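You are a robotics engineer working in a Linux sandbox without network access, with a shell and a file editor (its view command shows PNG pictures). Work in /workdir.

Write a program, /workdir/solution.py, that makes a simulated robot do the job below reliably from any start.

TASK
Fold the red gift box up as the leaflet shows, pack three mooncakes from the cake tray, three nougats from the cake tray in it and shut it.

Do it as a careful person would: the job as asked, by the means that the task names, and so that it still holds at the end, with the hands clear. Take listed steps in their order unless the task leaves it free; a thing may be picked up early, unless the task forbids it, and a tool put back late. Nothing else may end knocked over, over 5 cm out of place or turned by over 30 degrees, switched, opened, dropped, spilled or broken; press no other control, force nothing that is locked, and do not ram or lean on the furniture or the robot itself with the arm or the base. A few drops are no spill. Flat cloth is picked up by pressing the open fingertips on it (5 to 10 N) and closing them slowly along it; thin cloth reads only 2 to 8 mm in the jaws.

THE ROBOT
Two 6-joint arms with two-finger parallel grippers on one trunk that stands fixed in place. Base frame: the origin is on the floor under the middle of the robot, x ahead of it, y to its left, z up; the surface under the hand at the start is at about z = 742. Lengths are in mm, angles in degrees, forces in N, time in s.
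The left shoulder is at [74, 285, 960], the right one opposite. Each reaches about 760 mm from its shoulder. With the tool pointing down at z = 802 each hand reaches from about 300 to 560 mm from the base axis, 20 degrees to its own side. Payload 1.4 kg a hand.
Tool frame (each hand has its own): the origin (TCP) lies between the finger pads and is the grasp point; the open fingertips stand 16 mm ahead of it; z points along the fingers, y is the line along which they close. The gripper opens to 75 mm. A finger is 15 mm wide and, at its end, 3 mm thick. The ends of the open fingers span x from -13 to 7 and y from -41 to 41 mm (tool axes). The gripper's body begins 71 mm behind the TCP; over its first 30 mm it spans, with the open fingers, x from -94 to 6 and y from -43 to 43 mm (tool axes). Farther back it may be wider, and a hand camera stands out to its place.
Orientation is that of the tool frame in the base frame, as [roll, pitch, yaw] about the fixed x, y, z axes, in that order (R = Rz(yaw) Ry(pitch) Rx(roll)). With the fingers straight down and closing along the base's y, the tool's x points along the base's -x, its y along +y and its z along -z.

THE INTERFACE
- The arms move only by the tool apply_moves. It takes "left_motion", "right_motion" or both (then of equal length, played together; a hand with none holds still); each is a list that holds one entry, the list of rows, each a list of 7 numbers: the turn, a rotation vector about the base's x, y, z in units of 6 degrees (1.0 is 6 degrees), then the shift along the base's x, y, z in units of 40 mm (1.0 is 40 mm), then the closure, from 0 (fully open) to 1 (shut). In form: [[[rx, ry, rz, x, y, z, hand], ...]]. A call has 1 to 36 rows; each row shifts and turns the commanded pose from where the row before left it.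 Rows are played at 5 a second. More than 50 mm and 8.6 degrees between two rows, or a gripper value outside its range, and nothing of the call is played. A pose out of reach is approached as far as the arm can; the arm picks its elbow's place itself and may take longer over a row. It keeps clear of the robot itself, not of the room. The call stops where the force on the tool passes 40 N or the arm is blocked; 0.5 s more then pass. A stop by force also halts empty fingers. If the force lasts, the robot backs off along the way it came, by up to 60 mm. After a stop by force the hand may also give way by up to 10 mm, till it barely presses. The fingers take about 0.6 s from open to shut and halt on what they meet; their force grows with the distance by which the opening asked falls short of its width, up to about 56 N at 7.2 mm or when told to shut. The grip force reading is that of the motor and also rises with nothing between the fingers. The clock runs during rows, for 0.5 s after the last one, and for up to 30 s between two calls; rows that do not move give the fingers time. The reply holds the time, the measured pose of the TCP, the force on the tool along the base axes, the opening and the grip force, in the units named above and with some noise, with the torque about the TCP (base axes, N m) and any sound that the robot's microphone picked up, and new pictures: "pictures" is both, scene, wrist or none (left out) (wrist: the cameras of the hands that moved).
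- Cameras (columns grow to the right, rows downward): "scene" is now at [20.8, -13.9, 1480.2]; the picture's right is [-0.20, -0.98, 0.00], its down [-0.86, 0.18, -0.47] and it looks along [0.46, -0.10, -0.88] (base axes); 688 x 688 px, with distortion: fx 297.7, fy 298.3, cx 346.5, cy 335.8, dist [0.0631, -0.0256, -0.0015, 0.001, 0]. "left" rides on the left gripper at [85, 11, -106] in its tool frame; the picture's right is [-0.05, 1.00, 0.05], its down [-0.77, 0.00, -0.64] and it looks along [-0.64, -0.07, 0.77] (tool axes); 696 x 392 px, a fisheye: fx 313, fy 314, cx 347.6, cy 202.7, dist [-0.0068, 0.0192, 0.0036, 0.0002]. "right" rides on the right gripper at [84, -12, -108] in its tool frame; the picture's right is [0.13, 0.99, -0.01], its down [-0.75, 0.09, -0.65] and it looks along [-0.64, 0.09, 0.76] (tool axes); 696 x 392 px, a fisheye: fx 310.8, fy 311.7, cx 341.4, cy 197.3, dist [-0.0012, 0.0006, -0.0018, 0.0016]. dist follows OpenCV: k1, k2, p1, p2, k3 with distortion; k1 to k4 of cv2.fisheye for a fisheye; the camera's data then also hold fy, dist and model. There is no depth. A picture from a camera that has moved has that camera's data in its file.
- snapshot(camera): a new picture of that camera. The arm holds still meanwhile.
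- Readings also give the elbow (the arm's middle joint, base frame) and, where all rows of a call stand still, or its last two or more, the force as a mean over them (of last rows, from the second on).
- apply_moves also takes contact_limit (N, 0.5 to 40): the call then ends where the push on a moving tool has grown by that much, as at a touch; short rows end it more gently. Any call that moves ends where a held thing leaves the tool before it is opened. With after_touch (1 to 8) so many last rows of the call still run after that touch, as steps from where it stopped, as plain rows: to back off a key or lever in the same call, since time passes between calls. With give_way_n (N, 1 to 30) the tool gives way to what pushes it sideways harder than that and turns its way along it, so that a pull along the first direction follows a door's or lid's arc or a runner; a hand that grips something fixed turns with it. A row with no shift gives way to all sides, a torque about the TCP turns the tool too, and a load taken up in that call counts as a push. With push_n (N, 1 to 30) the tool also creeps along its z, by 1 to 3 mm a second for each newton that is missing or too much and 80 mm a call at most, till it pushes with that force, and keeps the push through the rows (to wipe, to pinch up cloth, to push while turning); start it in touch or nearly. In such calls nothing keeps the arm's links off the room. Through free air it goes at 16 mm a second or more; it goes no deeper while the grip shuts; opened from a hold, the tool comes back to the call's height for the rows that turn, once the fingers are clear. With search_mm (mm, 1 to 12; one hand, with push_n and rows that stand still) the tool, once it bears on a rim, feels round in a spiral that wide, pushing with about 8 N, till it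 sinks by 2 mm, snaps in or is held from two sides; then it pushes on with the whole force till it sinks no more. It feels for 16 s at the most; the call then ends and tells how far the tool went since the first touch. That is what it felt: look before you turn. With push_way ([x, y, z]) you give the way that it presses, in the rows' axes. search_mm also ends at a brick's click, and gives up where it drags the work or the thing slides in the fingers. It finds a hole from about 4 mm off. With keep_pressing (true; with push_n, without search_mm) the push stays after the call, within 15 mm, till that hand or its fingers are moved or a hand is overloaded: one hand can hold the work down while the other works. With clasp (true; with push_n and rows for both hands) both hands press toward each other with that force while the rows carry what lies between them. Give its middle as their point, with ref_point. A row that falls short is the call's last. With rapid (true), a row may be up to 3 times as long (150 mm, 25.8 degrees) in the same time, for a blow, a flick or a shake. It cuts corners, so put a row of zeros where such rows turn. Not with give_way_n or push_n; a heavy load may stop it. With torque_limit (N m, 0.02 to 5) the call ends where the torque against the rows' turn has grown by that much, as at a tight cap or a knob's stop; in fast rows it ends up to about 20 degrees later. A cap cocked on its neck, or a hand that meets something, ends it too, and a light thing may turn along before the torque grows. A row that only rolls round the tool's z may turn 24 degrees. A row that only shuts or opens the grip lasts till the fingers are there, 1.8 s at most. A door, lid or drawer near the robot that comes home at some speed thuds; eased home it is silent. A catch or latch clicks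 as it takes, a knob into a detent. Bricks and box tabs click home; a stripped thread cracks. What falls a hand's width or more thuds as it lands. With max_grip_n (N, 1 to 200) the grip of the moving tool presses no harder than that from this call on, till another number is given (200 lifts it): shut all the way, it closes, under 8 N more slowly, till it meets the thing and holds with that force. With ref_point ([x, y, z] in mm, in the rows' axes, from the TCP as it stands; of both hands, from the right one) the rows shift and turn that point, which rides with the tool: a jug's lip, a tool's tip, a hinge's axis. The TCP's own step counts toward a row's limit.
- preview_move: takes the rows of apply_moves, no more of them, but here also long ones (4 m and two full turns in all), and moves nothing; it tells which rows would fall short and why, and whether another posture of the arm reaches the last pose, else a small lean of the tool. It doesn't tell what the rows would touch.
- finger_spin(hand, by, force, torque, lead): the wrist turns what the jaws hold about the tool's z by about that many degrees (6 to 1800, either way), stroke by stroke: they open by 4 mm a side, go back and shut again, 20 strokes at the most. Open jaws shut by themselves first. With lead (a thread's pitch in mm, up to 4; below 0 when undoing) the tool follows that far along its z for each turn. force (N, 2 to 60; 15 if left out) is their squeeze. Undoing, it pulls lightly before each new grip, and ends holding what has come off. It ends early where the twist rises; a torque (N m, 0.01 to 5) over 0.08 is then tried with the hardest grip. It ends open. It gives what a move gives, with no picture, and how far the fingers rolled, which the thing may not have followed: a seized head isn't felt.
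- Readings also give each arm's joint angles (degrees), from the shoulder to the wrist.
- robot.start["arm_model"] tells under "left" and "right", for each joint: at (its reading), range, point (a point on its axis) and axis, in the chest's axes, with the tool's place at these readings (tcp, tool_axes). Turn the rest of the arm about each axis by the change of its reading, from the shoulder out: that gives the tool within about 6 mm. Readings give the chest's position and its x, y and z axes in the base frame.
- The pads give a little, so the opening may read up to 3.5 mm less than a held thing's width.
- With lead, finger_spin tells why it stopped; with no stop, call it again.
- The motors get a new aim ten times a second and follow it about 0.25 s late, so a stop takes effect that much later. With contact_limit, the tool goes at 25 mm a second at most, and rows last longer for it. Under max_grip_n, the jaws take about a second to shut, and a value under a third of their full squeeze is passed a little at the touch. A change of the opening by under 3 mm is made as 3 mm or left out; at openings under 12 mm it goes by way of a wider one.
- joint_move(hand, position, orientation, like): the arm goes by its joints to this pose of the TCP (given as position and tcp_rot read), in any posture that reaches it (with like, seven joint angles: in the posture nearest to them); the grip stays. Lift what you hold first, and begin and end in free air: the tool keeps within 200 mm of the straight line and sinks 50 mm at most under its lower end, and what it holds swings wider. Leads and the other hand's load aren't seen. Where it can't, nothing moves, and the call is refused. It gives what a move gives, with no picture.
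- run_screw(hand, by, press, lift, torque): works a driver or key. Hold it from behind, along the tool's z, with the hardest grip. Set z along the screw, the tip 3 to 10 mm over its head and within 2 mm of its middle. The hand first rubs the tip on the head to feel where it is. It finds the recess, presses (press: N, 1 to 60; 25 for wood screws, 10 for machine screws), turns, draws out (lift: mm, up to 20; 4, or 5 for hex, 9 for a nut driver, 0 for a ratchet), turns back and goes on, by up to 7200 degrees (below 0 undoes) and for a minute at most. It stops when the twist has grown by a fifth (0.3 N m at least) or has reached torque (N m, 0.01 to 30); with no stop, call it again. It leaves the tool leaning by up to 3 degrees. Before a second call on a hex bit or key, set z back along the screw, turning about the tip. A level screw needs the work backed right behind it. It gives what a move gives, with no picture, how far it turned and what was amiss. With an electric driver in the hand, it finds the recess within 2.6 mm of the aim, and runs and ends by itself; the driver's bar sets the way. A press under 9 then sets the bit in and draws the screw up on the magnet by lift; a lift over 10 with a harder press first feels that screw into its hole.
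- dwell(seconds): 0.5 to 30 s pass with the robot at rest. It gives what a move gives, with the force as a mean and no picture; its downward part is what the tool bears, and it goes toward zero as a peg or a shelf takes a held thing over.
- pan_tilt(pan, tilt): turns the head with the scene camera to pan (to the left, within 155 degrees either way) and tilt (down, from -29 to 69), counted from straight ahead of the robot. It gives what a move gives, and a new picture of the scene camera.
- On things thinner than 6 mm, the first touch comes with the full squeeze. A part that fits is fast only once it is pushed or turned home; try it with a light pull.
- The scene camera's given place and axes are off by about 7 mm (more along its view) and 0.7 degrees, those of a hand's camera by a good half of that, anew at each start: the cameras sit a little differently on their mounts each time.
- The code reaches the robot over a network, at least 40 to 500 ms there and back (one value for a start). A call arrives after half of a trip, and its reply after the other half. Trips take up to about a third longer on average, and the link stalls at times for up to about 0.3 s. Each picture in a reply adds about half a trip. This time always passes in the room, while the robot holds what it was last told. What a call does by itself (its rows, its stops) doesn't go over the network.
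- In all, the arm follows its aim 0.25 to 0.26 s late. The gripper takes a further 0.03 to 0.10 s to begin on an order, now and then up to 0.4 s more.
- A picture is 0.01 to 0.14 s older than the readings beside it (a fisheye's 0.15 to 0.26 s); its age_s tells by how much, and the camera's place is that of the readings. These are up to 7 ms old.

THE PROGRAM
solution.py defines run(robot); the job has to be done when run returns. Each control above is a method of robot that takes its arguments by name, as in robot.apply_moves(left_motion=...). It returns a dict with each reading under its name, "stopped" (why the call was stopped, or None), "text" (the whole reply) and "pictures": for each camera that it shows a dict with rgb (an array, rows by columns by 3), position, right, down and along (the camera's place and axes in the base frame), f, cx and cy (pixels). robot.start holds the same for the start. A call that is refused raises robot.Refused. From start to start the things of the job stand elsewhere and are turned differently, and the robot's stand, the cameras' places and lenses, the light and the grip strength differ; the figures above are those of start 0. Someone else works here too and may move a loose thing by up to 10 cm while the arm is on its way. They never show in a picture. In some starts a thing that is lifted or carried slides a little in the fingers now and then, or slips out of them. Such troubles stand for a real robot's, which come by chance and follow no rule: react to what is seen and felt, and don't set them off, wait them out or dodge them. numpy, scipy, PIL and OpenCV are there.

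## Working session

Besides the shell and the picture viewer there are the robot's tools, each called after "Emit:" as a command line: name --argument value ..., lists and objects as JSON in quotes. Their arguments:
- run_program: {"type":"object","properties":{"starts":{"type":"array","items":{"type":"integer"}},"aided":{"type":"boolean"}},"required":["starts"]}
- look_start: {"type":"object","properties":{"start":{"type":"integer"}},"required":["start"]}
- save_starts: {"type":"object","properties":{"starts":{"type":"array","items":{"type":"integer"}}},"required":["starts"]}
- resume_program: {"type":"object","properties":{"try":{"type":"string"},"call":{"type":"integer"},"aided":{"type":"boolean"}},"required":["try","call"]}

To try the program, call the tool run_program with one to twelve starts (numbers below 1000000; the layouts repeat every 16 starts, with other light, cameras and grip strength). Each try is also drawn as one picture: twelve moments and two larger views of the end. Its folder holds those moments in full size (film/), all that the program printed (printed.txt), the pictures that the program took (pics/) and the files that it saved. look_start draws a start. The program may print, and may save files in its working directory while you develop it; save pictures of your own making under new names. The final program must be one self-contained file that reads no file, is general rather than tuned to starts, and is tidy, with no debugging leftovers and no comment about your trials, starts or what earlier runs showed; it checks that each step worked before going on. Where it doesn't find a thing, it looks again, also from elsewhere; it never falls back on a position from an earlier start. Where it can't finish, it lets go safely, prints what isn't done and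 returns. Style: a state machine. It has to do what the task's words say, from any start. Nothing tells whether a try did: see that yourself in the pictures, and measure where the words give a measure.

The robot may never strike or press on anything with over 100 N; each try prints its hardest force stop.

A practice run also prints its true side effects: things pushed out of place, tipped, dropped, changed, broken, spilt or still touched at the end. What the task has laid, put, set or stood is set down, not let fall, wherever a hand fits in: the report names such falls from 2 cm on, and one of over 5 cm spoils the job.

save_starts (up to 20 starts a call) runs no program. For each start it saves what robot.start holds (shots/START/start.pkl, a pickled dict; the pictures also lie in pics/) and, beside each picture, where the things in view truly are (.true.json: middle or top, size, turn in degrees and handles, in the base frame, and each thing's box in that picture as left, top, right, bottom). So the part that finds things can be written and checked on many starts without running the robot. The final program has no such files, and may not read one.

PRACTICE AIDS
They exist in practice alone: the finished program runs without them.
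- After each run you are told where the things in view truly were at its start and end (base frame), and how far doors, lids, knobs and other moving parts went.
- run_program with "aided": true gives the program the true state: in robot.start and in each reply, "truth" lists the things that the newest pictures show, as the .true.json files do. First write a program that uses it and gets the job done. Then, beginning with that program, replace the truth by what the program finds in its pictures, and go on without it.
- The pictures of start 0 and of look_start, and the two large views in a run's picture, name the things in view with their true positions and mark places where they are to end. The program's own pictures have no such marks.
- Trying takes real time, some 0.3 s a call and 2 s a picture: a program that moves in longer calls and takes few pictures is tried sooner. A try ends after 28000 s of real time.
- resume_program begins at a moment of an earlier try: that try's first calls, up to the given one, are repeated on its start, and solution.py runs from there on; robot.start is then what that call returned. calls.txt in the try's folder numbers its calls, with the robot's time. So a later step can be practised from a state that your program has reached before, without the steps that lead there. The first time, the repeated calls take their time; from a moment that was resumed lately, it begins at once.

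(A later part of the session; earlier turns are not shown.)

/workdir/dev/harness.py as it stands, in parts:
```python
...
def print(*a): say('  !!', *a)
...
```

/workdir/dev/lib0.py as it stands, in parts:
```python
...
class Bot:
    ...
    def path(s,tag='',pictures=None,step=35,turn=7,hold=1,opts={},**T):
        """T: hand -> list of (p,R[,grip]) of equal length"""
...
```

View /workdir/tmp/v_end.png

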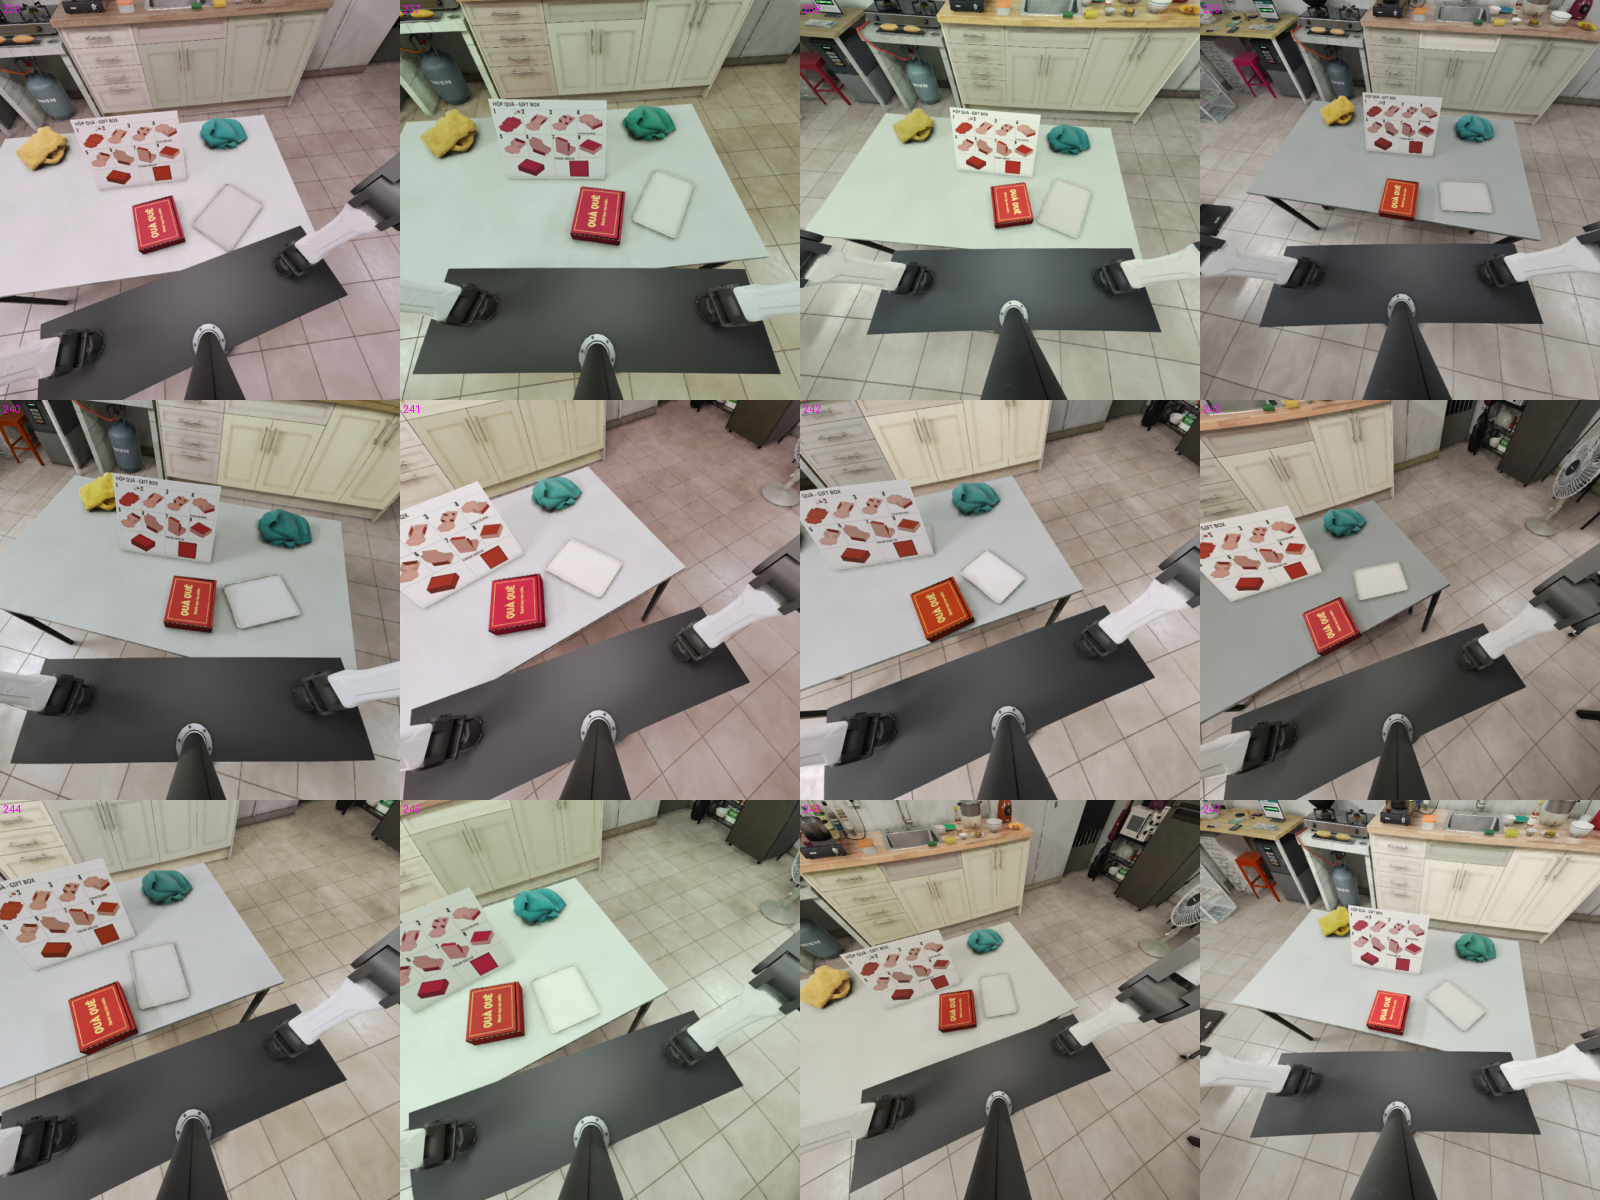

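View /workdir/tmp/v_241.png

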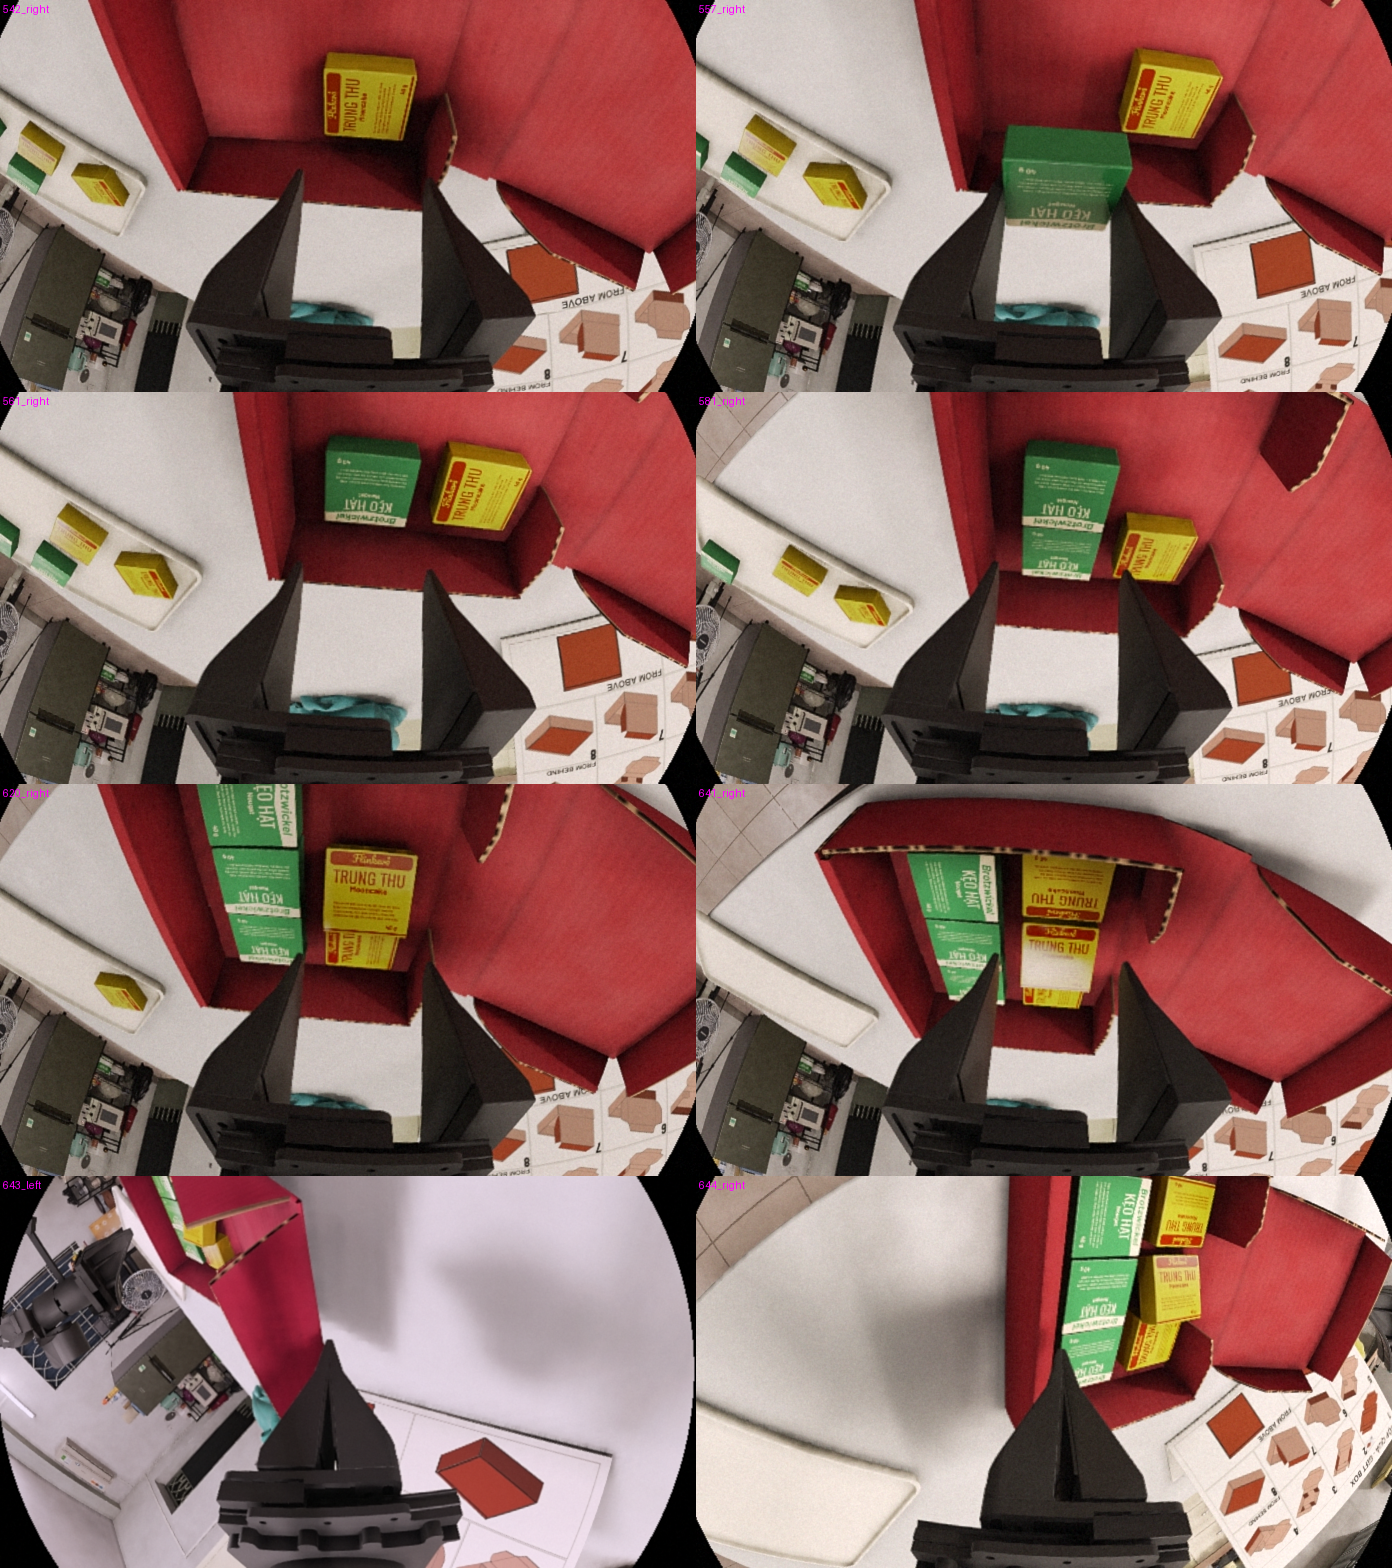

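```bash
cd /workdir; python - <<'E'
import glob,os,re
for d in sorted(glob.glob('runs/120_start*')):
    p=sorted((int(os.path.basename(f).split('_')[0]),os.path.basename(f).split('_')[1][0]) for f in glob.glob(d+'/pics/*.png'))
    s=''.join(c for _,c in p); m=max(re.finditer('r+',s),key=lambda m:len(m.group()))
    n=[k for k,_ in p[m.start():m.end()]]
    print(d[-3:],'packing pictures',len(n),'grips',sum(b-a>8 for a,b in zip(n,n[1:])),s[m.start()-8:m.start()],'|',s[m.end():m.end()+8])
E
cmp solution.py tmp/final_v3.py && python -m py_compile solution.py && echo "final file intact"; grep -n -i -E '#.*(start [0-9]|trial|run [0-9]|debug|todo)' solution.py | head
```

```text
236 packing pictures 24 grips 6 rlrslrss | lrsslrss
237 packing pictures 24 grips 6 rlrslrss | lrsslrss
238 packing pictures 25 grips 6 rrlslrss | lsslrssr
239 packing pictures 24 grips 6 rlrslrss | lrsslrsl
240 packing pictures 24 grips 5 rlrslrss | lrsslrss
241 packing pictures 24 grips 6 rlrslrss | lrsslrss
242 packing pictures 24 grips 5 rlrslrss | lrsslrss
243 packing pictures 24 grips 6 lrlslrss | lrsslrss
244 packing pictures 24 grips 6 rlrslrss | lrsslrss
245 packing pictures 24 grips 6 rlrslrss | lrsslrss
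246 packing pictures 24 grips 6 rlrslrss | lrsslrss
247 packing pictures 24 grips 6 rlrslrss | lrsslrss
final file intact
```

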